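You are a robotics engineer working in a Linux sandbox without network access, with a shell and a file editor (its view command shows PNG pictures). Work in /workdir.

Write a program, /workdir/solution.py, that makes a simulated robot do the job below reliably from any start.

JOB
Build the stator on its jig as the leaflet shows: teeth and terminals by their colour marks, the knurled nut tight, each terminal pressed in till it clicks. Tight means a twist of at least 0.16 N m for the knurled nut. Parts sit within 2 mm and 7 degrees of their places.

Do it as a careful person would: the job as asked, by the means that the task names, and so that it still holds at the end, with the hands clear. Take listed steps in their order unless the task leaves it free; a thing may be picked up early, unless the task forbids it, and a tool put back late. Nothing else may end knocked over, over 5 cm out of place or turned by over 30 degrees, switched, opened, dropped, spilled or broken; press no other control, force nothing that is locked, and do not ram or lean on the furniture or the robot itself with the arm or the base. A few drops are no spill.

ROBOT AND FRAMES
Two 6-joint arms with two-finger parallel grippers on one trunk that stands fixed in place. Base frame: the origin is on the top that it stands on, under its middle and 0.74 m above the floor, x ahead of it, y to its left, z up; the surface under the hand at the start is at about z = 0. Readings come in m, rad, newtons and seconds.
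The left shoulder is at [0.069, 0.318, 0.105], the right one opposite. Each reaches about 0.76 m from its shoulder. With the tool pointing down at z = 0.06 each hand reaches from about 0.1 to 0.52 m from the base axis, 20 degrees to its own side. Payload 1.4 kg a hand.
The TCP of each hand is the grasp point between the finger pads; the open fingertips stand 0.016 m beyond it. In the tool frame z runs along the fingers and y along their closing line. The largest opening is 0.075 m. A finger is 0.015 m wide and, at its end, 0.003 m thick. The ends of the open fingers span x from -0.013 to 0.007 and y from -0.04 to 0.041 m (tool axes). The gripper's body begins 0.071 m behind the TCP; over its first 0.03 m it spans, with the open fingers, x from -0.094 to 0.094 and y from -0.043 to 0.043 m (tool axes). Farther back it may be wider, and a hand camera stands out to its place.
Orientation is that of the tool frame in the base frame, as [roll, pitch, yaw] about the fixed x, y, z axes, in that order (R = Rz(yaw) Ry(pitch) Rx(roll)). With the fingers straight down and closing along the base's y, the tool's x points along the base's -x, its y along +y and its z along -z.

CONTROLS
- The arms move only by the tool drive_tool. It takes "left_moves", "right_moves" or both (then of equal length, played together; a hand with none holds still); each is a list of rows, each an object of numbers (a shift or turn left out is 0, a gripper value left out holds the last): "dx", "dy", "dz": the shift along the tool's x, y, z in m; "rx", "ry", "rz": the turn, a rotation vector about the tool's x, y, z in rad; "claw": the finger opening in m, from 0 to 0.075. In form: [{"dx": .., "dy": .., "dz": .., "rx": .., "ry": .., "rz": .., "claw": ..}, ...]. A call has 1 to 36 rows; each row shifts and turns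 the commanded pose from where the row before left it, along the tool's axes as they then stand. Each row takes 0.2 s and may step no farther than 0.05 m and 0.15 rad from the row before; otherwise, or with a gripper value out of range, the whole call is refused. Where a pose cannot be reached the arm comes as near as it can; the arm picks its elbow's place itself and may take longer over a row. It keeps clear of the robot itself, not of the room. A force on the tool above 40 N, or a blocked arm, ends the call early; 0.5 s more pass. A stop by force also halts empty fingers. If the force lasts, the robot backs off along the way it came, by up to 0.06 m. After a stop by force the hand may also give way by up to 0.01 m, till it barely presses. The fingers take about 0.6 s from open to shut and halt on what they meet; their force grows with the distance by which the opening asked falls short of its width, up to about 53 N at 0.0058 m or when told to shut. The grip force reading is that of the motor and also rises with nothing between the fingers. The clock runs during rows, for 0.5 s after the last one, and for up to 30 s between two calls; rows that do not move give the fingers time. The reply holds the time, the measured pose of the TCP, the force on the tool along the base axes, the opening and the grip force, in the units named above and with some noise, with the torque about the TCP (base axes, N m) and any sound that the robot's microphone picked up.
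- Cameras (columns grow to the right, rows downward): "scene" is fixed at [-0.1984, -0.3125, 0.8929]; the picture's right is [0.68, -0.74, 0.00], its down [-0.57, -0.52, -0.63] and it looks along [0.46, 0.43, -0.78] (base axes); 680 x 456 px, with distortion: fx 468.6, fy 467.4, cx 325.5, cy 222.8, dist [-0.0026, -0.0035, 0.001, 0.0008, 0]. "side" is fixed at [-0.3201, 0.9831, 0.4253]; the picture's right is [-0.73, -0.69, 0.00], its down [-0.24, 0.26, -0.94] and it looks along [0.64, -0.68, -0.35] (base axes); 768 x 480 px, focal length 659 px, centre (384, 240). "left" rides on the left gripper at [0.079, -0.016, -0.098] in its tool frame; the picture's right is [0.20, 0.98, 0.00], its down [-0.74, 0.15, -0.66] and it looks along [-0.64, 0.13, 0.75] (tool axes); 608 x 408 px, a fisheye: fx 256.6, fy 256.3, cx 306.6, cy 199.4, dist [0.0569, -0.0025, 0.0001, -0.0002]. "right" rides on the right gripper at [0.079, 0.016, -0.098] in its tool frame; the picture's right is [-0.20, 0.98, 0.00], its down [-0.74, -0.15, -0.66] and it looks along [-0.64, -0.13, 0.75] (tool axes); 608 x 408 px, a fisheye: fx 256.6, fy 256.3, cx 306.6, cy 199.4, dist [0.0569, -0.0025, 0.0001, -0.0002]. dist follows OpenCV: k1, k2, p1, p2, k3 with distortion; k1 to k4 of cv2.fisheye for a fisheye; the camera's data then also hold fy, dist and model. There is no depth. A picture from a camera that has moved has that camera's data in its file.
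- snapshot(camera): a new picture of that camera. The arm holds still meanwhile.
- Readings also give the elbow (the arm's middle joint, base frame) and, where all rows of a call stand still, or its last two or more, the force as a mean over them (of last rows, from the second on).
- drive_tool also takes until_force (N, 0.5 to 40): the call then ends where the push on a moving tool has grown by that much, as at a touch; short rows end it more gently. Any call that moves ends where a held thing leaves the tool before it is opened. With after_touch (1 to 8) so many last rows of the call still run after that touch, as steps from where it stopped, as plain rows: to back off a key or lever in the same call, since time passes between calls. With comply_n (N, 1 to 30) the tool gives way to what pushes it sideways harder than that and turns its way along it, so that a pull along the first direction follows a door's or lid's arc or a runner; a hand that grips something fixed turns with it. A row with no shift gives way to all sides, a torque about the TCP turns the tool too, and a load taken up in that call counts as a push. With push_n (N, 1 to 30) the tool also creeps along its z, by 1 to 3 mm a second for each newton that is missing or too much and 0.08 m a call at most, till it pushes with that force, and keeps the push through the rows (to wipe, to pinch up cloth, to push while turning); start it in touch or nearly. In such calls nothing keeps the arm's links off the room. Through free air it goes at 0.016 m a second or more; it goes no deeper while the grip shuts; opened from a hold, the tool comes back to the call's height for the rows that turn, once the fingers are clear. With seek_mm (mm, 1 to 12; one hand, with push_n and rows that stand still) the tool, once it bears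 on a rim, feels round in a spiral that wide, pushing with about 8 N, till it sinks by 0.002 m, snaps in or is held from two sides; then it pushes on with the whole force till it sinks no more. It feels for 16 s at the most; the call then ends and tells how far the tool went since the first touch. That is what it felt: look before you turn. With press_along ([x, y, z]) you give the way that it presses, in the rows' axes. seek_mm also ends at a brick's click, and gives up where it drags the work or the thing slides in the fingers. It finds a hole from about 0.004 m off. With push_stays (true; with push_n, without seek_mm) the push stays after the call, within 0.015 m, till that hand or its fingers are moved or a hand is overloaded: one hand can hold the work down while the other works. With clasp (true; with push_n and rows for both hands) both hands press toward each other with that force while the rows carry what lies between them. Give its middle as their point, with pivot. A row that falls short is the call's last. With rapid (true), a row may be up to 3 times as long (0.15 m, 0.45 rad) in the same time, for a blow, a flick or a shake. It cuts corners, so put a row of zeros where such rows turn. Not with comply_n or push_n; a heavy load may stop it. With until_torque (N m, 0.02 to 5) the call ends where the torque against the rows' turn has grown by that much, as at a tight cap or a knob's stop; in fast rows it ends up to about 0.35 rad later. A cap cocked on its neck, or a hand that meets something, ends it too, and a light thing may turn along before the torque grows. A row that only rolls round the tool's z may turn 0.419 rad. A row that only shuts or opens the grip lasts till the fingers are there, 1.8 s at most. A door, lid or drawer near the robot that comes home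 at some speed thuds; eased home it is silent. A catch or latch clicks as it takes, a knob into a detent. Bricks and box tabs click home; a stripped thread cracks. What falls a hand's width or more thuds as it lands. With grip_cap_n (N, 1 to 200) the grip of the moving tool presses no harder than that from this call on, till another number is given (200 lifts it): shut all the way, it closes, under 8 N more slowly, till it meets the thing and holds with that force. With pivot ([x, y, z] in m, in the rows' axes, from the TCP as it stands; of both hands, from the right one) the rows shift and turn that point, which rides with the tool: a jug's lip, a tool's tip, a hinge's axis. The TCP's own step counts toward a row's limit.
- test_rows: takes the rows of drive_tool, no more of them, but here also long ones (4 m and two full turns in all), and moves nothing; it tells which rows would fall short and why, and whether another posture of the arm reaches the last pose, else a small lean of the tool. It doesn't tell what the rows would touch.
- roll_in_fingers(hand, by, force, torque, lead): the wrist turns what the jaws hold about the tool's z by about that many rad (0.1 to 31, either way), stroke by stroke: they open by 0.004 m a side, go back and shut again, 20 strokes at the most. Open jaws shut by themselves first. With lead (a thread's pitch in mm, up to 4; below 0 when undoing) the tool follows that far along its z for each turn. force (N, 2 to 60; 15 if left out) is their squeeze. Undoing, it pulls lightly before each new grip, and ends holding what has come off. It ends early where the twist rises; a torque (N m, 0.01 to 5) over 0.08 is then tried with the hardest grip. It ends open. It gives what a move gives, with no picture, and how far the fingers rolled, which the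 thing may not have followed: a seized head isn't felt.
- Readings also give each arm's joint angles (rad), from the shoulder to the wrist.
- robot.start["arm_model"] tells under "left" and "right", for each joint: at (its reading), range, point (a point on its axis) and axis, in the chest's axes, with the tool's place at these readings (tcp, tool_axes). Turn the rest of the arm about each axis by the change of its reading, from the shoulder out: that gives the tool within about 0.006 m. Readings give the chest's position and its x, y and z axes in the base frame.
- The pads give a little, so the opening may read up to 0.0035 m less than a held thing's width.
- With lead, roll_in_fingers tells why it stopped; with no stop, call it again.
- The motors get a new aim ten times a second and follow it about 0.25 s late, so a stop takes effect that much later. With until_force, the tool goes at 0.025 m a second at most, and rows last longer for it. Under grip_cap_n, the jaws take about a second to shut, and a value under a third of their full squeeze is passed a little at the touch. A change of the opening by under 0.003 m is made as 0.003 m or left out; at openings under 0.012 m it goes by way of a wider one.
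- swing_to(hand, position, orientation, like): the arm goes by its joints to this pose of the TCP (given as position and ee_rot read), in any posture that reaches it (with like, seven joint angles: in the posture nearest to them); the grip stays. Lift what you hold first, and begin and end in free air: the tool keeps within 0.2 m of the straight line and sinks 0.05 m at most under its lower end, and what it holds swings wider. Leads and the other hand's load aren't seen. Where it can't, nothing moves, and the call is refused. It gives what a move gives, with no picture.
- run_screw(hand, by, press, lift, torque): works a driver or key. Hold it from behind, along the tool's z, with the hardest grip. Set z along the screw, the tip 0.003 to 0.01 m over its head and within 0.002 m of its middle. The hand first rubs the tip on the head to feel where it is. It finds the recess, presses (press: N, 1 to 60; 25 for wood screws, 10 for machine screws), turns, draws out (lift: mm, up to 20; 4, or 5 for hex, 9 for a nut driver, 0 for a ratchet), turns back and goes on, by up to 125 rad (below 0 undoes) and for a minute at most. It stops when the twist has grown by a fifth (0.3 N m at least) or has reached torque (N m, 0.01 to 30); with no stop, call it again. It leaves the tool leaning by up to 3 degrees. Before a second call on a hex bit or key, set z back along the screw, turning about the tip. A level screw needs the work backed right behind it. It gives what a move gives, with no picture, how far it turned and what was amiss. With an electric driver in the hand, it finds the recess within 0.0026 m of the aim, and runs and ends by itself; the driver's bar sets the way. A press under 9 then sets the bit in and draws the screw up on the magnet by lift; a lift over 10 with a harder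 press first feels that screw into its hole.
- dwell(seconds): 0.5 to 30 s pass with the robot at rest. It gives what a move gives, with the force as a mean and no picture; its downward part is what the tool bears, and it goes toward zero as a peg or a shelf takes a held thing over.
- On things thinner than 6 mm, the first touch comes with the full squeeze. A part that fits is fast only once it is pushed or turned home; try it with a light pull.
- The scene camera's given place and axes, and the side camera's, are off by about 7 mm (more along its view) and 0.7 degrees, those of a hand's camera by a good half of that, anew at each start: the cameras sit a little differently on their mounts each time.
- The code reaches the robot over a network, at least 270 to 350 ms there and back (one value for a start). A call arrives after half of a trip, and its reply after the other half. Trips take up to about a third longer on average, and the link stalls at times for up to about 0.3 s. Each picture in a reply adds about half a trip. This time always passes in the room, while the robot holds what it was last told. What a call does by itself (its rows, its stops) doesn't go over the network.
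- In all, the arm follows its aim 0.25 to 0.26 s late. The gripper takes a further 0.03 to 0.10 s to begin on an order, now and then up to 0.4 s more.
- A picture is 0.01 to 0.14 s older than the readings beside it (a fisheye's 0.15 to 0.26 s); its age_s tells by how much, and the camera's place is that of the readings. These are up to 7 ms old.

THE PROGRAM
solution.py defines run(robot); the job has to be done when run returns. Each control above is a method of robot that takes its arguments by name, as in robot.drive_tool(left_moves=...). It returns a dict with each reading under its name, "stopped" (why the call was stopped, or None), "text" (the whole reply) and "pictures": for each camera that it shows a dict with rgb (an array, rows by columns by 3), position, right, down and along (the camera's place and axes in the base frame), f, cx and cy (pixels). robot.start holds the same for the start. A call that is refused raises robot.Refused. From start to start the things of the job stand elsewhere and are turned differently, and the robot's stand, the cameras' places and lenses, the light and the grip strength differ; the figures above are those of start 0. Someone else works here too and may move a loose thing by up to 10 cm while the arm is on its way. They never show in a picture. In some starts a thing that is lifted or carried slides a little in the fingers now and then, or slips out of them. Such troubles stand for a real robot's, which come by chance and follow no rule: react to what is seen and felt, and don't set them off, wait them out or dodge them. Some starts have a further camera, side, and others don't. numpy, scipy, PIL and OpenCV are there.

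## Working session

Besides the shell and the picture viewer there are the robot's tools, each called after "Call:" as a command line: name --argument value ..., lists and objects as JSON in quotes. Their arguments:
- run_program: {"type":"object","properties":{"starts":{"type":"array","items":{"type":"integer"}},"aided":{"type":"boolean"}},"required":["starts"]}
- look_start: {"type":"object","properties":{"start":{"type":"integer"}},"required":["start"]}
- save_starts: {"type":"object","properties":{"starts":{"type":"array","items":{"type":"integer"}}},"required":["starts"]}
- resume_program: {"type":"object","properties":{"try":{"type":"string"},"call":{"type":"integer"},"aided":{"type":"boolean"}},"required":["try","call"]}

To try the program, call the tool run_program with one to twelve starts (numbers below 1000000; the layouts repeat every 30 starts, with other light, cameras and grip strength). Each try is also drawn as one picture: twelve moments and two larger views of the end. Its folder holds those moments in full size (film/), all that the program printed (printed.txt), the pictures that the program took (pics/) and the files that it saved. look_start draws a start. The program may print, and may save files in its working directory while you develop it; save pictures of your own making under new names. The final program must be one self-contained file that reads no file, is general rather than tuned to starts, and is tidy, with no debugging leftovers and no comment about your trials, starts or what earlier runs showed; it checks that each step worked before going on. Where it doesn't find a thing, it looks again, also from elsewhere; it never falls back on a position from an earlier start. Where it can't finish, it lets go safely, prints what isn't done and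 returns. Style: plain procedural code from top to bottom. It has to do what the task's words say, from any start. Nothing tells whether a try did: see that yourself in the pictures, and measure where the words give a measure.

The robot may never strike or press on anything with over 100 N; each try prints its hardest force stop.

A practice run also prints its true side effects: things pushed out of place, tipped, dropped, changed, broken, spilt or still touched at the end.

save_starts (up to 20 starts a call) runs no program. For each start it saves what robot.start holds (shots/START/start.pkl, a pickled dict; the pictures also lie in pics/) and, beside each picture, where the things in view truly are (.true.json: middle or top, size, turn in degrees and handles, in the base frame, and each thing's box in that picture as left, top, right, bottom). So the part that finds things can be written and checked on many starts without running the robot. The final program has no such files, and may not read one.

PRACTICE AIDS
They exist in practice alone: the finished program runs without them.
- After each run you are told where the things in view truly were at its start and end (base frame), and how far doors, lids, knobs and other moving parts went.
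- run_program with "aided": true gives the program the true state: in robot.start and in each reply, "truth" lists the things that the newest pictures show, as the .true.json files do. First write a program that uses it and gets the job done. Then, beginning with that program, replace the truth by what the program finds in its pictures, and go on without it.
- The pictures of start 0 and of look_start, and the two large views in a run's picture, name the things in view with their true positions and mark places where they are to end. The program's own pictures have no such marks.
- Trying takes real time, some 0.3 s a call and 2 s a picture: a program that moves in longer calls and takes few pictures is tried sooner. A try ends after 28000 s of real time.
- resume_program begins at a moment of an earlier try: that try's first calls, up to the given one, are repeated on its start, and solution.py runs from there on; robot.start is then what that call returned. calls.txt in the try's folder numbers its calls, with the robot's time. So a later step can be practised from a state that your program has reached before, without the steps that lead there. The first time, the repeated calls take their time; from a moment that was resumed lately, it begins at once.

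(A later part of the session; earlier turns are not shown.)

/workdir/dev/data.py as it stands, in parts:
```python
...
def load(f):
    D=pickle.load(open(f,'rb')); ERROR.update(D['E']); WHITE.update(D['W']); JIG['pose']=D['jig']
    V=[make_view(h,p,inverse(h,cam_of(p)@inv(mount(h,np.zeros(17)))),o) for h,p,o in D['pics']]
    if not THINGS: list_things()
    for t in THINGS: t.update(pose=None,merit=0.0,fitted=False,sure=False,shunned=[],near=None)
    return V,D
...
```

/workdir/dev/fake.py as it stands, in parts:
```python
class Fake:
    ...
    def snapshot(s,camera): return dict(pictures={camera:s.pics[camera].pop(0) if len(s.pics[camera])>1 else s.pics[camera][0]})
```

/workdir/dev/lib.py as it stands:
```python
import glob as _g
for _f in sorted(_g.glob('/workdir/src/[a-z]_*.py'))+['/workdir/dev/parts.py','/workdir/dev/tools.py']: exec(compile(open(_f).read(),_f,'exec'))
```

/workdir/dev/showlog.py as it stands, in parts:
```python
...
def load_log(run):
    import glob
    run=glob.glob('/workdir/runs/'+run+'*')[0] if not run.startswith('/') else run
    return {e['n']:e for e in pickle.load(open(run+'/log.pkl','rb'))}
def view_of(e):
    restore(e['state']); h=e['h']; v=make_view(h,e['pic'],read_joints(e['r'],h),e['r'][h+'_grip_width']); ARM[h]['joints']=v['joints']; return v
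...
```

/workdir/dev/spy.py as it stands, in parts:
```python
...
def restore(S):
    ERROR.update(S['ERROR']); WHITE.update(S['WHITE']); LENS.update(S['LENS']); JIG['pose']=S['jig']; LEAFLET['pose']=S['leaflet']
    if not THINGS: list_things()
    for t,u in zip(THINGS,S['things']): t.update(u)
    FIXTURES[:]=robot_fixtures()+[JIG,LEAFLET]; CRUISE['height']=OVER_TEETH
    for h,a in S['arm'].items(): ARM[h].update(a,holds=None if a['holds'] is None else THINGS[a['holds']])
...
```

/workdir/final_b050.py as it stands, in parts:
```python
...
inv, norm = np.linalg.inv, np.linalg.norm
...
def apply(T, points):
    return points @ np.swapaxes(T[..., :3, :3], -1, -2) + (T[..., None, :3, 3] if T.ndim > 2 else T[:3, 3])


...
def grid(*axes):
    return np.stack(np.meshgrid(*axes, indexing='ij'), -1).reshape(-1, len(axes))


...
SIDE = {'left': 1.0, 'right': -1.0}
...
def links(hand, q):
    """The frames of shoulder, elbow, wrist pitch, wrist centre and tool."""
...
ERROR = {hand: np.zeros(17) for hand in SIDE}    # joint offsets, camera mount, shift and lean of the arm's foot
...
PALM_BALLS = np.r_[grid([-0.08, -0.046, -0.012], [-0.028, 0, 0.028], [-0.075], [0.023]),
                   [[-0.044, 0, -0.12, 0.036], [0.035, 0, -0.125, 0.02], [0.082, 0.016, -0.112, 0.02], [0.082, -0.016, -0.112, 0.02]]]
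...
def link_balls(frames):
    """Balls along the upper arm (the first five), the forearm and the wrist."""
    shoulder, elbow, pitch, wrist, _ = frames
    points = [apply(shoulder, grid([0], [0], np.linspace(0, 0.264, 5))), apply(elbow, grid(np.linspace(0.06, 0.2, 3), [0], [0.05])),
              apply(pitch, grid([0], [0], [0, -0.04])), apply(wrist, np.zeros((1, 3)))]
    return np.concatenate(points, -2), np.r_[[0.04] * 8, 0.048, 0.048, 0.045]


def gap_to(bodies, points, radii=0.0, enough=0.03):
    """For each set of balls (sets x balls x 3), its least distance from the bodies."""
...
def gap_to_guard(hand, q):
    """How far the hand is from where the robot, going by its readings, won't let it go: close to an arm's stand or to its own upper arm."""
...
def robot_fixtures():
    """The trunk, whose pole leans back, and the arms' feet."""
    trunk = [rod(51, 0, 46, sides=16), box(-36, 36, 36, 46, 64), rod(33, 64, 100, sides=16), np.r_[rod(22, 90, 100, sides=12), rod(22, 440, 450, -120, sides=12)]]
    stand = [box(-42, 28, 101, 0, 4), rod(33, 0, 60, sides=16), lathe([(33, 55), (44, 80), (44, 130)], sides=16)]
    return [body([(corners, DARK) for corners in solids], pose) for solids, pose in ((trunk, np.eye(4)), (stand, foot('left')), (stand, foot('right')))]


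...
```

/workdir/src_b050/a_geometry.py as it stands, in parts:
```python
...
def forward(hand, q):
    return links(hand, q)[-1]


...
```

```bash
cd /workdir && export OMP_NUM_THREADS=1 OPENBLAS_NUM_THREADS=1 && sed -n 36,48p src/h_planning.py; grep -n "def nearness_to_robot" -A10 src/*.py | cut -c1-220; cat > t65.py <<'E'
exec(open('/workdir/dev/showlog.py').read())
import glob
np.set_printoptions(precision=3,suppress=True,linewidth=200)
L=load_log('050_start210'); v=view_of(L[718]); q=v['joints']; print('bad1',q, L[718]['r']['right_elbow'])
bad=[('right',q)]
L2=load_log('042_start61'); v=view_of(L2[408]); print('408',v['joints'])
S=pickle.load(open('runs/042_start61/servo.pkl','rb'))
i=int(np.argmin([np.abs(s[5]-v['joints']).sum()+(s[0]!='left') for s in S]))
for s in S[i:i+6]: print(s[0],s[1],s[3],s[5]); 
bad+= [('left',s[5]) for s in S[i:i+5]]
restore(L[718]['state'])
for h in SIDE: ERROR[h]=np.zeros(17)
def feats(h,q):
    fr=links(h,q); arm,rad=link_balls(fr)
    up=apply(fr[0],grid([0],[0],np.linspace(0,0.264,12)))
    d=norm(arm[:,8:,None]-up[:,None],axis=-1).min(2)
    fx=robot_fixtures()
    return np.c_[d, gap_to(fx[:1],arm[:,5:],rad[5:],0.2), gap_to(fx[1:],arm[:,5:],rad[5:],0.2), gap_to_guard(h,q), q[:,2],q[:,3]]
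print('d pitch, d pitch-40, d wrist, trunk, stands, guard, q3,q4')
for h,q in bad: print(h,feats(h,q[None])[0], [np.round(f[:3,3],3).tolist() for f in links(h,q)[1:]])
allf=[]
for d in sorted(glob.glob('runs/04[2-9]*')+glob.glob('runs/05*')):
    if not os.path.exists(d+'/servo.pkl'): continue
    S=pickle.load(open(d+'/servo.pkl','rb'))
    for h in SIDE:
        q=np.array([s[5] for s in S if s[0]==h])
        if len(q): allf.append(feats(h,q))
A=np.concatenate(allf); print(len(A))
for j in range(6): print(j,np.sort(A[:,j])[:24])
print(np.sort(A[:,6])[::-1][:20]); print(np.sort(A[:,7])[::-1][:20])
E
python3 t65.py
```

```text
            grips += pinch(shift(z=0.03025) @ face @ crosswise, [-20, 0, 20, 40], 0.018, 0.0605, 0.6, final=False)
        return grips
    if kind == 'terminal':
        belly = shift(-0.006, 0, 0.0205) @ ry(-np.pi / 2)
        return (pinch(belly @ rz(np.pi), [44, 47, 50], 0.0105, 0.0117, best=50) + pinch(belly @ both, np.arange(-35, 50, 10), 0.0105, 0.0117, final=False)
                + pinch(shift(z=-0.0032) @ belly @ crosswise, np.arange(-35, 50, 10), 0.0105, 0.0346, 0.6, final=False))
    if kind == 'sleeve':
        return (pinch(compose(both @ shift(0.074, 0, 0.03), both), tilts, 0.02, 0.014)
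                + pinch(compose(rz(around(12)) @ shift(0, 0.0558, 0.03), both), tilts, 0.02, 0.0063, 0.1, final=False))
    top, depth, width = dict(mandrel=(0.0645, 0.011, 0.0228), board=(0.0153, 0.0105, 0.0362), nut=(0.0204, 0.013, 0.0292))[kind]
    boss = shift(z=top) @ rz(around(24 if kind == 'board' else 12))
    if kind == 'nut':
        either_end, belly = np.r_[boss, rx(np.pi) @ rz(around(12))], shift(-0.0146, 0, 0.0125) @ ry(-np.pi / 2)
src/h_planning.py:110:def nearness_to_robot(hand, q):
src/h_planning.py-111-    """The cost of postures that the robot may not allow: near its own body or the parked arm, or like one that it has refused."""
src/h_planning.py-112-    gaps = np.minimum(gap_to_guard(hand, q), gap_between_arms(hand, q, parked(other_hand(hand))))
src/h_planning.py-113-    unlikeness = norm(q[:, None] - np.reshape(REFUSED[hand], (-1, 6)), axis=2).min(1, initial=9.0)
src/h_planning.py-114-    return 130 * np.maximum(0.01 - gaps, 0) + 3 * np.exp(-(unlikeness / 0.3) ** 2)
src/h_planning.py-115-
src/h_planning.py-116-
src/h_planning.py-117-def hiding(hand, q, bodies):
src/h_planning.py-118-    """The cost of postures in which something stands between the hand's camera and its fingertips."""
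src/h_planning.py-119-    sight = np.linspace([0, 0, 0.011], mount(hand)[:3, 3], 12)[3:]
src/h_planning.py-120-    return 200 * np.clip(0.007 - gap_to(bodies, apply(tool_pose(hand, q), sight)), 0, 0.007)
bad1 [ 1.693 -0.149  2.18   1.33   1.649 -0.382] [0.0619, -0.319, 0.3661]
408 [ 0.066 -0.047  2.437  1.389  1.506 -1.498]
left False [ 0.077 -0.051  2.444  1.389  1.506 -1.494] [ 0.066 -0.047  2.437  1.389  1.506 -1.498]
left False [ 0.073 -0.009  2.472  1.318  1.509 -1.497] [ 0.087 -0.01   2.476  1.319  1.506 -1.485]
left False [ 0.073 -0.009  2.472  1.318  1.509 -1.497] [ 0.068 -0.004  2.467  1.319  1.509 -1.503]
left True [ 0.073  0.018  2.49   1.272  1.509 -1.497] [ 0.074 -0.001  2.479  1.3    1.508 -1.494]
left True [-0.335  0.024  2.443  1.284  1.771 -1.809] [-0.331  0.018  2.448  1.284  1.771 -1.81 ]
left False [-0.331 -0.116  2.294  1.526  1.771 -1.81 ] [-0.328 -0.123  2.3    1.519  1.768 -1.81 ]
d pitch, d pitch-40, d wrist, trunk, stands, guard, q3,q4
right [0.235 0.221 0.209 0.048 0.121 0.017 2.18  1.33 ] [[0.062, -0.319, 0.366], [0.032, -0.075, 0.311], [0.034, -0.091, 0.239], [0.073, -0.162, 0.087]]
left [0.204 0.179 0.158 0.2   0.086 0.004 2.437 1.389] [[0.068, 0.3, 0.369], [0.278, 0.286, 0.231], [0.234, 0.289, 0.171], [0.134, 0.328, 0.038]]
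left [0.199 0.174 0.154 0.197 0.084 0.007 2.476 1.319] [[0.077, 0.299, 0.369], [0.277, 0.281, 0.215], [0.232, 0.285, 0.156], [0.131, 0.327, 0.023]]
left [0.2   0.176 0.155 0.2   0.087 0.01  2.467 1.319] [[0.079, 0.299, 0.369], [0.279, 0.285, 0.216], [0.235, 0.288, 0.157], [0.134, 0.328, 0.023]]
left [0.198 0.174 0.154 0.2   0.085 0.011 2.479 1.3  ] [[0.08, 0.299, 0.369], [0.277, 0.284, 0.213], [0.233, 0.287, 0.153], [0.133, 0.328, 0.02]]
left [0.203 0.181 0.162 0.2   0.094 0.013 2.448 1.284] [[0.083, 0.308, 0.369], [0.273, 0.373, 0.215], [0.233, 0.359, 0.155], [0.133, 0.404, 0.022]]
15693
0 [0.116 0.116 0.119 0.12  0.14  0.14  0.142 0.143 0.143 0.143 0.144 0.144 0.145 0.146 0.148 0.15  0.15  0.153 0.153 0.153 0.153 0.153 0.153 0.154]
1 [0.111 0.112 0.112 0.113 0.135 0.138 0.148 0.149 0.149 0.15  0.151 0.153 0.154 0.157 0.158 0.158 0.159 0.16  0.16  0.16  0.161 0.161 0.161 0.163]
2 [0.111 0.112 0.112 0.113 0.129 0.131 0.141 0.144 0.145 0.145 0.145 0.147 0.148 0.151 0.151 0.151 0.151 0.153 0.153 0.154 0.154 0.154 0.154 0.155]
3 [0.012 0.014 0.015 0.017 0.019 0.019 0.02  0.021 0.027 0.029 0.034 0.035 0.035 0.036 0.038 0.038 0.039 0.039 0.04  0.04  0.041 0.041 0.041 0.041]
4 [0.014 0.016 0.018 0.019 0.029 0.036 0.038 0.039 0.04  0.04  0.04  0.04  0.04  0.04  0.04  0.04  0.04  0.04  0.04  0.04  0.04  0.041 0.041 0.041]
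5 [-0.015 -0.012 -0.011 -0.011 -0.011 -0.011 -0.011 -0.011 -0.011 -0.011 -0.011 -0.011 -0.011 -0.011 -0.011 -0.011 -0.011 -0.011 -0.011 -0.011 -0.011 -0.011 -0.01  -0.01 ]
[2.906 2.904 2.89  2.889 2.796 2.795 2.785 2.781 2.781 2.779 2.775 2.773 2.769 2.767 2.757 2.747 2.747 2.733 2.733 2.73 ]
[1.527 1.527 1.527 1.526 1.525 1.524 1.524 1.522 1.519 1.516 1.515 1.512 1.512 1.512 1.508 1.507 1.507 1.507 1.505 1.504]
```

```bash
cd /workdir && cat > solution.py <<'E'
import cv2
def run(robot):
    for cam in ('scene','side','left','right'):
        try:
            r=robot.snapshot(camera=cam)
            cv2.imwrite(f'probe_{cam}.png',r['pictures'][cam]['rgb'][...,::-1])
        except Exception as e:
            print(cam,e)
    r=robot.dwell(seconds=1.0)
    print(r['text'])
E
```

```text
(no output)
```

Call:
resume_program --try "050_start210" --call 717

```text
start 210: the program ran to its end; ended at 1355 s after 5 calls; force stops 0; side effects: none; picture: runs/051_start210/film.png
truly, at the start (base frame, m): red wound tooth middle [0.349, 0.102, 0.031], turned -34.0 degrees; red wound tooth middle [0.156, 0.506, 0.031], turned -48.0 degrees; yellow wound tooth middle [0.073, 0.072, 0.031], turned -67.0 degrees; yellow wound tooth middle [0.341, 0.345, 0.031], turned 34.0 degrees; blue wound tooth middle [0.482, 0.086, 0.031], turned 68.0 degrees; blue wound tooth middle [0.455, 0.284, 0.031], turned 31.0 degrees; red wound tooth middle [0.454, 0.381, 0.031], turned 131.0 degrees; red wound tooth middle [0.522, -0.056, 0.031], turned -151.0 degrees; yellow wound tooth middle [0.169, 0.434, 0.031], turned -169.0 degrees; yellow wound tooth middle [0.328, 0.014, 0.031], turned 7.0 degrees; blue wound tooth middle [0.461, 0.336, 0.031], turned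 -91.0 degrees; blue wound tooth middle [0.411, 0.129, 0.031], turned -113.0 degrees; stator sleeve middle [0.381, 0.62, 0.015], turned 32.0 degrees; centring mandrel middle [0.448, 0.461, 0.041], turned -89.0 degrees; connection board middle [0.417, -0.02, 0.008], turned -85.0 degrees; knurled nut middle [0.341, -0.177, 0.01], turned -69.0 degrees
truly, at the end (base frame, m): red wound tooth middle [0.279, 0.265, 0.046], turned 105.0 degrees; red wound tooth middle [0.301, 0.185, 0.046], turned -75.0 degrees; yellow wound tooth middle [0.25, 0.214, 0.046], turned -165.0 degrees; blue wound tooth middle [0.319, 0.254, 0.046], turned 44.0 degrees; blue wound tooth middle [0.301, 0.265, 0.046], turned 74.0 degrees; red wound tooth middle [0.261, 0.254, 0.046], turned 135.0 degrees; red wound tooth middle [0.319, 0.195, 0.046], turned -45.0 degrees; yellow wound tooth middle [0.25, 0.236, 0.046], turned 165.0 degrees; blue wound tooth middle [0.279, 0.185, 0.046], turned -105.0 degrees; blue wound tooth middle [0.261, 0.196, 0.046], turned -135.0 degrees; stator sleeve middle [0.29, 0.226, 0.039], turned -90.0 degrees; centring mandrel middle [0.29, 0.225, 0.065], turned -89.0 degrees; connection board middle [0.29, 0.225, 0.084], turned -90.0 degrees; knurled nut middle [0.29, 0.225, 0.102], turned -10.0 degrees; red terminal middle [0.253, -0.217, 0.006], turned 165.0 degrees; yellow terminal middle [0.173, -0.036, 0.006], turned -37.0 degrees
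t: 1355.2
left_position: [0.1753, 0.5988, 0.2007]
left_ee_rot: [-3.14, 0.412, -1.941]
left_ft_force: [0.2, 1.0, -1.5]
left_mean force: [0.27, 0.09, 0.1]
left_moment: [0.04, 0.01, 0.01]
left_grip_width: 0.0465
left_grip_force: 0.1
left_joint angles: [-1.204, 0.007, 0.0, 1.524, 1.199, 1.567, -0.003]
left_elbow: [0.068, 0.3212, 0.3688]
right_position: [0.073, -0.1618, 0.0873]
right_ee_rot: [3.131, -0.232, -1.056]
right_ft_force: [3.9, 0.4, 3.5]
right_mean force: [2.81, 0.3, 4.12]
right_moment: [0.0, 0.0, -0.01]
right_grip_width: 0.0467
right_grip_force: 0.0
right_joint angles: [1.693, -0.148, 0.0, 2.18, 1.33, 1.649, -0.382]
right_elbow: [0.062, -0.3188, 0.366]
the right forearm leant on something, up to 10 N
chest position: [-0.0, -0.0001, 0.105]
chest axes: [[1.0, 0.0, 0.0], [0.0, 1.0, 0.0], [0.0, 0.0, 1.0]]
```

```bash
cd /workdir && cp final_b050.py solution.py; ls runs/051_start210 runs/051_start210/pics; python3 - <<'E'
import cv2,glob,numpy as np
fs=sorted(glob.glob('/workdir/runs/051_start210/probe_*.png')); print(fs)
ims=[cv2.resize(cv2.imread(f),(760,500)) for f in fs]
while len(ims)<4: ims.append(ims[0]*0)
cv2.imwrite('/workdir/v/a.png',np.vstack([np.hstack(ims[:2]),np.hstack(ims[2:])]))
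E
```

```text
runs/051_start210:
calls.txt
film
film.png
pics
printed.txt
probe_left.png
probe_right.png
probe_scene.png
probe_side.png
solution.py

runs/051_start210/pics:
777_scene.json
777_scene.png
778_side.json
778_side.png
779_left.json
779_left.png
780_right.json
780_right.png
['/workdir/runs/051_start210/probe_left.png', '/workdir/runs/051_start210/probe_right.png', '/workdir/runs/051_start210/probe_scene.png', '/workdir/runs/051_start210/probe_side.png']
```

View /workdir/v/a.png

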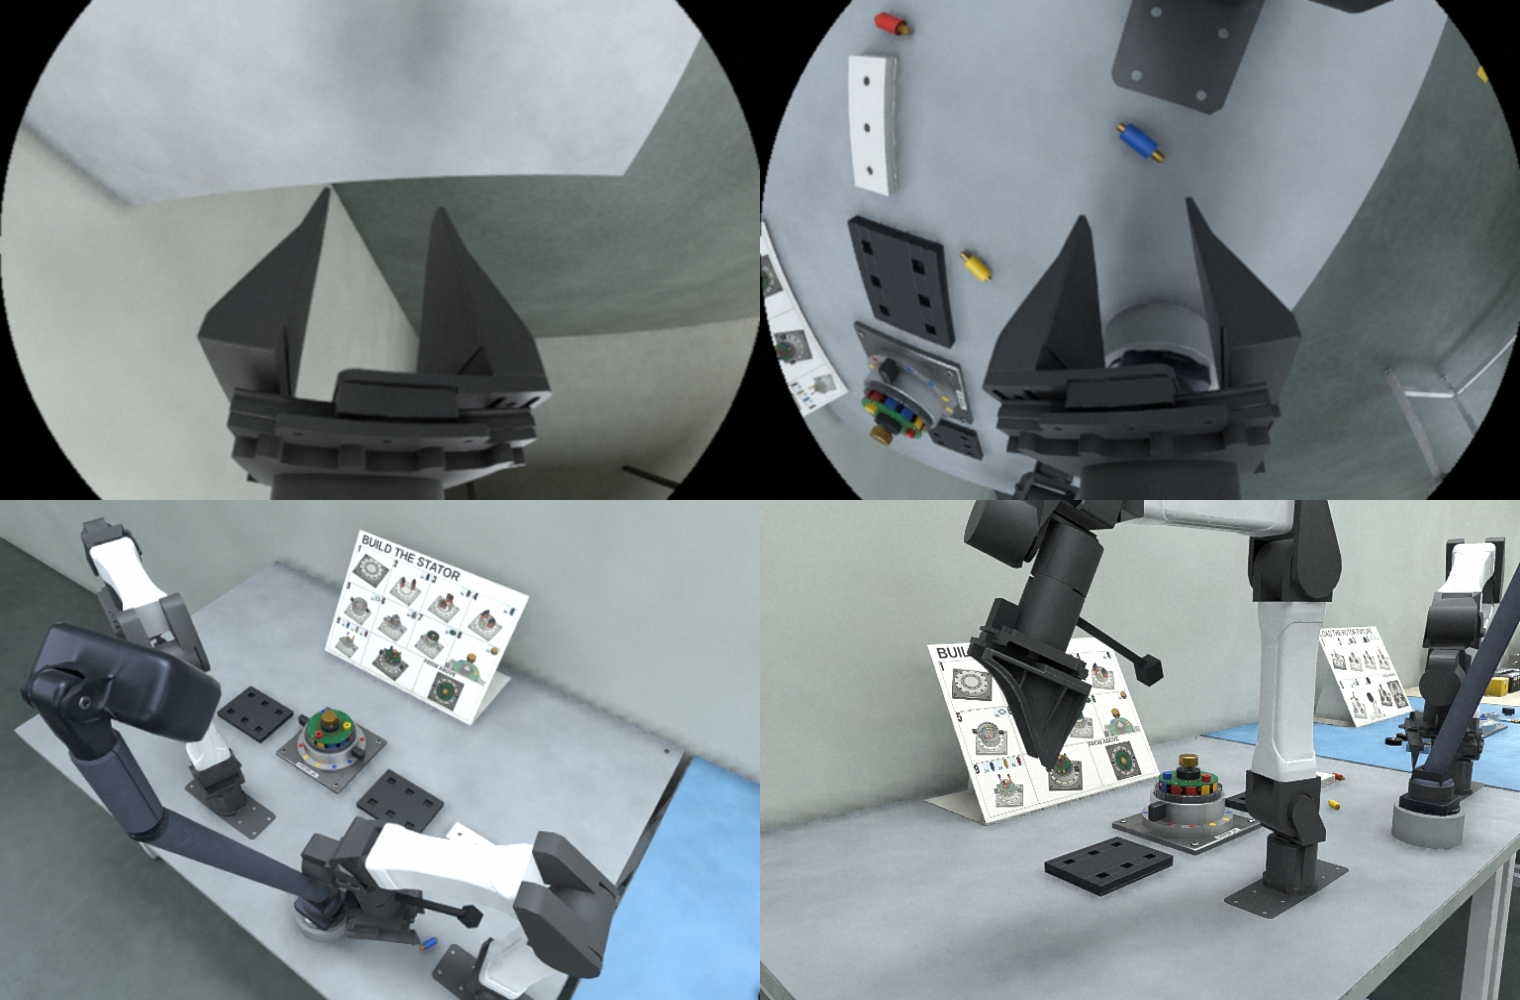

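```bash
cd /workdir && cat src/a_geometry.py > solution.py && cat >> solution.py <<'E'


def run(robot):
    np.set_printoptions(precision=3, suppress=True, linewidth=200)
    base = np.array([1.693, -0.148, 2.18, 1.33, 1.649, -0.382])
    def go(q, name):
        T = forward('right', q)
        try:
            r = robot.swing_to(hand='right', position=T[:3, 3].tolist(), orientation=Rotation.from_matrix(T[:3, :3]).as_euler('xyz').tolist(), like=[q[0], q[1], 0, *q[2:]])
        except robot.Refused as e:
            print(name, 'refused', str(e)[:80]); return
        a = [k for k in r if 'leant' in k]
        r = robot.dwell(seconds=0.6)
        j = np.delete(r['right_joint angles'], 2)
        print(name, 'err', ((j - q) * 1e3).round(), r['right_mean force'], a and a[0][-12:], [k[-12:] for k in r if 'leant' in k])
    deep = base + [0, 0.015, 0.015, 0, 0, 0]
    go(base - [0, 0.05, 0.05, 0, 0, 0], 'up')
    go(deep, 'deep')
    for name, d in (('q1-0.1', [-0.1, 0, 0, 0, 0, 0]), ('q1-0.3', [-0.3, 0, 0, 0, 0, 0]), ('q1-0.8', [-0.8, 0, 0, 0, 0, 0]), ('q1-1.6', [-1.6, 0, 0, 0, 0, 0]),
                    ('roll+', [0, 0, 0, 0, 0, 0.9]), ('roll-', [0, 0, 0, 0, 0, -0.9]), ('q4-', [0, 0, 0, -0.15, 0, 0]), ('q5+', [0, 0, 0, 0, 0.15, 0]), ('q5-', [0, 0, 0, 0, -0.15, 0])):
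        go(deep + d - [0, 0.04, 0.04, 0, 0, 0], '   over ' + name)
        go(deep + d, name)
E
head -20 solution.py
```

```text
import cv2
import numpy as np
from scipy.linalg import block_diag
from scipy.optimize import least_squares
from scipy.spatial import ConvexHull
from scipy.spatial.transform import Rotation

inv, norm = np.linalg.inv, np.linalg.norm
MM = 0.001


# ---------------------------------------------------------------- poses (4 x 4, may be stacked)

def turn(axis, angle):
    c, s = np.cos(angle), np.sin(angle)
    T = np.zeros(np.shape(angle) + (4, 4)) + np.eye(4)
    i, j = (axis + 1) % 3, (axis + 2) % 3
    T[..., i, i], T[..., i, j], T[..., j, i], T[..., j, j] = c, -s, s, c
    return T
```

Call:
resume_program --try "050_start210" --call 717

```text
start 210: the program ran to its end; ended at 1407 s after 40 calls; force stops 0; side effects: none; picture: runs/052_start210/film.png
truly, at the start (base frame, m): red wound tooth middle [0.349, 0.102, 0.031], turned -34.0 degrees; red wound tooth middle [0.156, 0.506, 0.031], turned -48.0 degrees; yellow wound tooth middle [0.073, 0.072, 0.031], turned -67.0 degrees; yellow wound tooth middle [0.341, 0.345, 0.031], turned 34.0 degrees; blue wound tooth middle [0.482, 0.086, 0.031], turned 68.0 degrees; blue wound tooth middle [0.455, 0.284, 0.031], turned 31.0 degrees; red wound tooth middle [0.454, 0.381, 0.031], turned 131.0 degrees; red wound tooth middle [0.522, -0.056, 0.031], turned -151.0 degrees; yellow wound tooth middle [0.169, 0.434, 0.031], turned -169.0 degrees; yellow wound tooth middle [0.328, 0.014, 0.031], turned 7.0 degrees; blue wound tooth middle [0.461, 0.336, 0.031], turned -91.0 degrees; blue wound tooth middle [0.411, 0.129, 0.031], turned -113.0 degrees; stator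 sleeve middle [0.381, 0.62, 0.015], turned 32.0 degrees; centring mandrel middle [0.448, 0.461, 0.041], turned -89.0 degrees; connection board middle [0.417, -0.02, 0.008], turned -85.0 degrees; knurled nut middle [0.341, -0.177, 0.01], turned -69.0 degrees
truly, at the end (base frame, m): red wound tooth middle [0.279, 0.265, 0.046], turned 105.0 degrees; red wound tooth middle [0.301, 0.185, 0.046], turned -75.0 degrees; yellow wound tooth middle [0.25, 0.214, 0.046], turned -165.0 degrees; blue wound tooth middle [0.319, 0.254, 0.046], turned 44.0 degrees; blue wound tooth middle [0.301, 0.265, 0.046], turned 74.0 degrees; red wound tooth middle [0.261, 0.254, 0.046], turned 135.0 degrees; red wound tooth middle [0.319, 0.195, 0.046], turned -45.0 degrees; yellow wound tooth middle [0.25, 0.236, 0.046], turned 165.0 degrees; blue wound tooth middle [0.279, 0.185, 0.046], turned -105.0 degrees; blue wound tooth middle [0.261, 0.196, 0.046], turned -135.0 degrees; stator sleeve middle [0.29, 0.226, 0.039], turned -90.0 degrees; centring mandrel middle [0.29, 0.225, 0.065], turned -89.0 degrees; connection board middle [0.29, 0.225, 0.084], turned -90.0 degrees; knurled nut middle [0.29, 0.225, 0.102], turned -10.0 degrees; red terminal middle [0.253, -0.217, 0.006], turned 165.0 degrees; yellow terminal middle [0.173, -0.036, 0.006], turned -37.0 degrees
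up err [-4.  8.  3.  0. -8. -2.] [1.25, 0.3, -0.28] g, up to 8 N []
deep err [ -4. -14. -15.  -5.   2.  -2.] [0.52, 0.43, 2.12] g, up to 8 N []
   over q1-0.1 err [ 0.  7.  4. -2. -3. -5.] [-0.54, 0.14, -0.77] [] []
q1-0.1 err [ 2.  0. -5.  0.  2.  0.] [0.12, 0.15, 0.56] [] []
   over q1-0.3 err [-2.  2.  4. -2. -3. -2.] [-0.38, -0.27, -0.8] [] []
q1-0.3 err [ 2. -3. -3. -2.  4.  2.] [0.01, 0.2, 0.52] [] []
   over q1-0.8 err [ 1.  5.  4. -4. -1.  3.] [-0.33, 0.46, -0.65] [] []
q1-0.8 err [ 2. -3. -1. -2.  2.  2.] [0.37, 0.57, 0.4] [] []
   over q1-1.6 err [ 1.  2.  4. -4.  2. 10.] [-0.19, 0.25, -0.76] [] []
q1-1.6 err [ 0. -3. -3.  0.  2.  0.] [0.2, 0.62, 0.26] [] []
   over roll+ err [ 0.  2. -0.  0. -3. -5.] [0.39, -0.72, -0.65] [] []
roll+ err [ -4. -15. -17.  -2.   0.  -1.] [0.53, 0.17, 2.52] g, up to 7 N []
   over roll- err [-2. -2.  4. -2. -3.  1.] [0.18, 0.14, -0.42] [] []
roll- err [  0. -17. -19.  -4.   4.   4.] [0.61, -0.24, 2.57] g, up to 5 N []
   over q4- err [ 0.  2.  2.  9. -8. -2.] [0.15, 0.1, -0.5] g, up to 7 N []
q4- err [ 2. -5. -6.  3.  0.  0.] [0.4, 0.24, 1.46] [] ['g, up to 5 N']
   over q5+ err [-4.  0.  4. -5. -3. -4.] [0.42, -0.68, -0.93] [] []
q5+ err [ -7. -10. -10.  -7.   4.   0.] [2.07, -0.09, 1.27] [] ['g, up to 4 N']
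   over q5- err [-4.  4.  4.  9.  2.  2.] [0.37, 0.55, -0.04] [] []
q5- err [ -4. -14. -12.   2.   5.   3.] [0.19, 0.11, 1.94] g, up to 5 N []
```

```bash
cd /workdir && cp final_b050.py solution.py; export OMP_NUM_THREADS=1 OPENBLAS_NUM_THREADS=1 && cat > t66.py <<'E'
exec(open('/workdir/dev/showlog.py').read())
import glob
np.set_printoptions(precision=3,suppress=True,linewidth=200)
rows=[]
for d in sorted(glob.glob('runs/03*')+glob.glob('runs/04*')+glob.glob('runs/05*')):
    if not os.path.exists(d+'/servo.pkl'): continue
    S=pickle.load(open(d+'/servo.pkl','rb'))
    for s in S:
        try: fr=links(s[0],s[5])
        except Exception: continue
        p,w=fr[2][:3,3],fr[3][:3,3]
        if min(norm(p[:2]),norm(w[:2]))<0.125: rows.append((norm(p[:2]),d[5:],s[0][0],p,w,((s[5]-s[3])*1e3).round(),(s[7]*1e3).round()))
rows.sort(key=lambda r:r[0]); last=None
for r in rows[:70]:
    if last is not None and r[1]==last[1] and norm(r[3]-last[3])<0.006: continue
    last=r; print(round(r[0],3),*r[1:])
E
python3 t66.py
```

```text
0.023 047_start98 r [ 0.023 -0.003  0.398] [0.022 0.002 0.325] [-1. 13. -5. -9.  4.  2.] [  2. -11.   2.  11.  -5.   1.]
0.03 049_start111 r [ 0.029 -0.007  0.401] [ 0.028 -0.001  0.327] [ 1. -2.  2. -5.  2. -0.] [-3.  3. -5.  8. -5. -3.]
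0.037 047_start32 l [0.037 0.003 0.348] [0.038 0.016 0.275] [-0. -9.  3.  0. -4.  0.] [-1.  7. -2.  1. -0. -2.]
0.041 039_start68 l [ 0.041 -0.     0.345] [0.042 0.015 0.273] [-2.  0.  4. 12. -8. -5.] [ 4. -7.  2. -7.  4.  6.]
0.044 047_start98 l [0.044 0.003 0.405] [ 0.044 -0.002  0.331] [  0.   9. -26.  19.  -1.  -2.] [ -7.  -2.  13. -16.  -4.  -6.]
0.048 049_start104 l [0.027 0.04  0.352] [0.023 0.005 0.287] [ -7.   6. -11.   4.  -6.  -6.] [ 7. -4.  8. -1.  5.  7.]
0.054 034_start38 r [0.04  0.036 0.293] [0.04  0.039 0.219] [  2.  -1.  11. -14.  -0.   6.] [-3. -4.  8. -3. -1. -9.]
0.056 038_start47 r [0.044 0.035 0.405] [0.044 0.042 0.331] [-5. -5. -3. -2.  0. -8.] [-2.  5. -5.  1. -1. -2.]
0.058 034_start38 r [0.048 0.033 0.314] [0.048 0.037 0.24 ] [ 3. -0.  2. -3.  2.  5.] [ 3.  6. -1.  4.  4.  4.]
0.06 050_start221 l [ 0.05  -0.033  0.403] [ 0.05  -0.04   0.329] [ -2. -14.  16. -11.   2. -12.] [ 2.  9. -4. -1.  1.  5.]
0.062 047_start98 l [0.049 0.038 0.353] [0.048 0.003 0.287] [ -5.   5. -11.   5.  -4.  -6.] [ 1.  8. -7.  2. -1.  5.]
0.062 042_start36 l [ 0.062 -0.009  0.472] [ 0.062 -0.04   0.405] [ 11.   6.   9. -14.   7.   3.] [-11.  -4.  -8.  12.  -5.  -6.]
0.063 034_start38 r [0.053 0.034 0.314] [0.053 0.039 0.241] [-3. -3.  5. -9. -2. -5.] [ 5.  1.  6. -3.  6.  4.]
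0.068 049_start108 r [0.016 0.066 0.374] [0.016 0.07  0.3  ] [-0.  2. -3.  5. -4.  2.] [0. 0. 0. 0. 0. 0.]
0.069 047_start77 l [0.055 0.041 0.353] [0.055 0.006 0.288] [-1. -7.  0.  4. -3. -1.] [ 2. 10. -5. -1.  3.  3.]
0.069 034_start38 l [0.059 0.037 0.353] [0.059 0.002 0.287] [  1.  10. -16.   7.   2.  -0.] [-2. -1.  8. -3. -3.  0.]
0.071 042_start76 r [0.067 0.021 0.388] [0.068 0.04  0.317] [  2.  -3.   8. -13.   4.  -3.] [-1. -2.  3. -0. -2. -0.]
0.072 038_start47 r [0.064 0.032 0.294] [0.064 0.033 0.22 ] [ -6. -31.  30. -19. -10.  -2.] [ -9.  30.   3. -20.   3. -14.]
0.072 039_start76 r [0.069 0.022 0.389] [0.069 0.04  0.317] [ 1.  2.  2. -7. -0. -2.] [ 4. -2. -1.  3.  4.  7.]
0.073 038_start46 r [0.07  0.021 0.39 ] [0.071 0.039 0.319] [-3. -1. -2. -2. -4. -5.] [ 5.  1.  2. -1.  4.  7.]
0.074 042_start80 l [0.033 0.067 0.339] [0.032 0.064 0.265] [  2.   7.   8. -10.   2.   5.] [ 2.  0.  1.  3.  1. -0.]
0.075 038_start36 l [ 0.062 -0.043  0.404] [ 0.062 -0.05   0.331] [  3. -12.   4.   4.  -1.   2.] [ 1.  2.  5. -3.  1.  2.]
0.076 050_start221 r [ 0.071 -0.026  0.285] [ 0.071 -0.025  0.211] [ -6. -15.  12. -11.  -7. -15.] [-1.  1. -4.  3. -0.  1.]
0.076 038_start50 l [0.034 0.068 0.317] [0.034 0.065 0.243] [ 0.  1. -2.  1. -1.  1.] [ 2. -2. -3.  9.  2.  4.]
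0.076 042_start36 l [ 0.063 -0.043  0.402] [ 0.063 -0.05   0.328] [ -0. -14.  15.  -2.   0.  -2.] [-3.  7. -3. -0. -1. -2.]
0.076 042_start80 l [0.033 0.069 0.334] [0.033 0.065 0.26 ] [-0. -3. -1. -2.  2.  4.] [ 3.  3. -1.  7.  0.  0.]
0.076 042_start80 l [0.034 0.068 0.317] [0.033 0.065 0.243] [-2. -2.  4. -5. -0. -5.] [ 3.  1. -1.  5.  1.  3.]
0.077 038_start50 l [0.036 0.068 0.34 ] [0.036 0.065 0.266] [-6.  3.  5. -5. -3. -5.] [ 3. -2. -4. 10.  1.  5.]
0.077 042_start80 l [0.033 0.069 0.34 ] [0.033 0.067 0.266] [ 2.  7.  1.  5.  2. -1.] [ 2. -4. -2.  1. -1.  2.]
0.077 038_start50 l [0.036 0.068 0.332] [0.035 0.065 0.258] [-4.  0.  1.  3. -1. -4.] [ 5. -3. -3.  8.  2.  6.]
0.077 034_start36 l [ 0.061 -0.047  0.402] [ 0.061 -0.053  0.328] [ 4.  3. -4.  9.  4.  7.] [ 2. -3.  5. -4. -3.  4.]
0.077 038_start50 l [0.033 0.07  0.344] [0.032 0.066 0.27 ] [ 7. -3. -5.  5.  3.  8.] [-2.  0.  2.  3. -1. -2.]
0.077 047_start56 r [0.07  0.032 0.314] [0.072 0.075 0.253] [  4.  -2.  16. -10.   3.   1.] [ -2.  -1. -11.   9.  -3.   1.]
0.078 047_start56 r [0.07  0.033 0.295] [0.072 0.076 0.235] [ 1. -3.  0. -2. -2.  0.] [ 1. -1. -2.  4. -1.  1.]
0.078 049_start111 r [0.058 0.053 0.289] [0.058 0.051 0.215] [ -1.   5. -10.   1.  -4.   2.] [2. 0. 3. 4. 1. 4.]
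0.078 047_start56 r [0.071 0.033 0.293] [0.072 0.076 0.233] [-0. -0.  4. -5.  5.  3.] [ 1. -1. -4.  7. -5. -1.]
0.079 047_start98 r [-0.011  0.078  0.307] [-0.02   0.126  0.251] [ -6. -11.  17.  -6.   6.  -7.] [ 6. -1.  6. -4. -7.  1.]
0.079 047_start98 r [-0.01   0.078  0.329] [-0.018  0.126  0.273] [-3.  3.  6. -7.  2. -1.] [ -1. -12.  23. -10.  -1.  -6.]
0.079 042_start76 r [ 0.008 -0.079  0.348] [ 0.008 -0.079  0.274] [0. 0. 0. 0. 0. 0.] [-1.  6.  6.  5. -1. -2.]
0.079 047_start56 r [0.072 0.034 0.309] [0.073 0.077 0.248] [-3.  2. -2. -3. -5. -4.] [ 3. -4.  5. -1. -0.  1.]
0.079 042_start76 r [ 0.008 -0.079  0.349] [ 0.008 -0.08   0.275] [0. 0. 0. 0. 0. 0.] [-1.  6.  6.  5. -1. -2.]
0.08 050_start221 r [0.072 0.035 0.406] [0.072 0.042 0.333] [ -2.  -2. -14.   6.  -8.  -6.] [ 2.  6.  0. -1.  5.  7.]
0.081 047_start56 r [0.073 0.035 0.313] [0.074 0.077 0.252] [-5. 13.  5. 11. -2. -5.] [ 1. -3. -1.  3. -3.  1.]
0.081 034_start38 r [0.078 0.024 0.296] [0.078 0.035 0.223] [  4. -17.  -1.   2.  20.  -3.] [ 3.  6. -1.  4.  4.  4.]
0.081 050_start210 r [ 0.032 -0.075  0.311] [ 0.034 -0.091  0.239] [-12. -23. -21.  -4.  -2.   2.] [ 0. -1. -1.  3.  2.  3.]
0.081 034_start38 r [0.077 0.025 0.297] [0.078 0.036 0.223] [ 5. -9. -1.  1. 19. -1.] [ 3.  6. -1.  4.  4.  4.]
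0.082 047_start49 r [ 0.032 -0.075  0.319] [ 0.033 -0.078  0.245] [-0.  7. -6.  7. -0.  4.] [-2. -5.  5. -4.  0. -5.]
0.082 047_start32 r [0.078 0.024 0.288] [0.078 0.025 0.214] [ -3.  -4.   7. -13.   5.  -4.] [-1.  1. -3.  6. -2. -1.]
0.082 034_start38 r [0.078 0.026 0.293] [0.078 0.036 0.22 ] [  4. -10. -11.  12.  37.   9.] [ 3.  6. -1.  4.  4.  4.]
0.082 034_start38 r [0.077 0.027 0.313] [0.078 0.037 0.24 ] [ 3. -5.  6.  2. -2.  2.] [ 0.  5.  1. -4.  5. -0.]
0.082 034_start38 r [0.078 0.025 0.296] [0.079 0.036 0.223] [  3.  -9.   2. -15. -12.  -2.] [ 3.  6. -1.  4.  4.  4.]
0.082 034_start38 r [0.077 0.027 0.291] [0.078 0.038 0.217] [  5.   1.  -0.  -9. -22.   1.] [ 3.  6. -1.  4.  4.  4.]
0.082 034_start38 r [0.079 0.024 0.297] [0.079 0.035 0.224] [  1. -10.  12. -21.   0.  -2.] [ 3.  6. -1.  4.  4.  4.]
0.083 034_start38 r [0.079 0.025 0.31 ] [0.079 0.035 0.237] [  1.  -3.  11. -10.   3.  -1.] [ 3.  7. -6. 11.  4.  6.]
0.083 047_start49 r [ 0.033 -0.076  0.333] [ 0.033 -0.08   0.259] [1. 5. 1. 6. 1. 7.] [ -3.  -8.   4.  -8.  -0. -10.]
0.083 034_start38 r [0.079 0.024 0.306] [0.08  0.035 0.232] [-0. -9. 11. -8.  0. -4.] [ 3.  6. -1.  4.  4.  4.]
0.083 034_start38 r [0.079 0.025 0.297] [0.08  0.036 0.224] [  3.  -9.  -1. -10. -18.  -3.] [ 4.  1.  8. -1.  4.  1.]
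0.083 034_start38 r [0.079 0.026 0.311] [0.079 0.036 0.238] [ 1. -3.  6. -6.  1. -1.] [ 3.  8. -4.  7.  4.  5.]
0.083 047_start49 l [ 0.08  -0.022  0.389] [ 0.081 -0.04   0.317] [-3.  3.  0. -9. -8. -1.] [-0. -0. -3.  8.  3. -2.]
0.083 042_start55 l [ 0.058 -0.059  0.229] [ 0.058 -0.07   0.156] [ 24.  -7. -20.  17. -12.  40.] [-11.   1.   7.  14.   4. -16.]
0.083 034_start38 r [0.079 0.027 0.303] [0.079 0.036 0.229] [ 1. -1.  1.  2.  0.  4.] [ 3.  6. -1.  4.  4.  4.]
```

```bash
cd /workdir && export OMP_NUM_THREADS=1 OPENBLAS_NUM_THREADS=1 && cat > t67.py <<'E'
exec(open('/workdir/dev/showlog.py').read())
import json
def draw(png,qs,extra=()):
    c=json.load(open(png[:-4]+'.json')); im=cv2.resize(cv2.imread(png),None,fx=2,fy=2,interpolation=cv2.INTER_CUBIC)
    im=(255*(im/255.)**0.6).astype(np.uint8)
    R=np.array([c['right'],c['down'],c['along']]); P=np.array(c['position'])
    def pj(p):
        X=R@(p-P); return (int(2*(c['f']*X[0]/X[2]+c['cx'])),int(2*(c['f']*X[1]/X[2]+c['cy']))),2*c['f']/X[2]
    for h,q in qs.items():
        fr=links(h,np.array(q)); pts,rad=link_balls(fr)
        for p,r in zip(pts[5:],rad[5:]):
            uv,s=pj(p); cv2.circle(im,uv,int(r*s),(0,255,0),1)
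        for x in (0.0,0.04,0.06,0.08,0.1):
            uv,s=pj(apply(fr[2],np.array([x,0,-0.074]))); cv2.circle(im,uv,3,(0,0,255),-1)
        for b in PALM_BALLS[-4:]:
            uv,s=pj(apply(fr[-1],b[:3])); cv2.circle(im,uv,int(b[3]*s),(255,128,0),1)
    return im
a=draw('start0/pics/000_side.png',dict(left=[-1.086,0.372,1.405,1.347,1.581,-1.08],right=[0.007,0.461,1.257,1.461,1.564,0.007]))
b=draw('runs/051_start210/pics/778_side.png',dict(left=[-1.204,0.007,1.524,1.199,1.567,-0.003],right=[1.693,-0.148,2.18,1.33,1.649,-0.382]))
cv2.imwrite('v/a.png',np.vstack([a[:620],b[:620]]))
E
python3 t67.py
```

```text
(no output)
```

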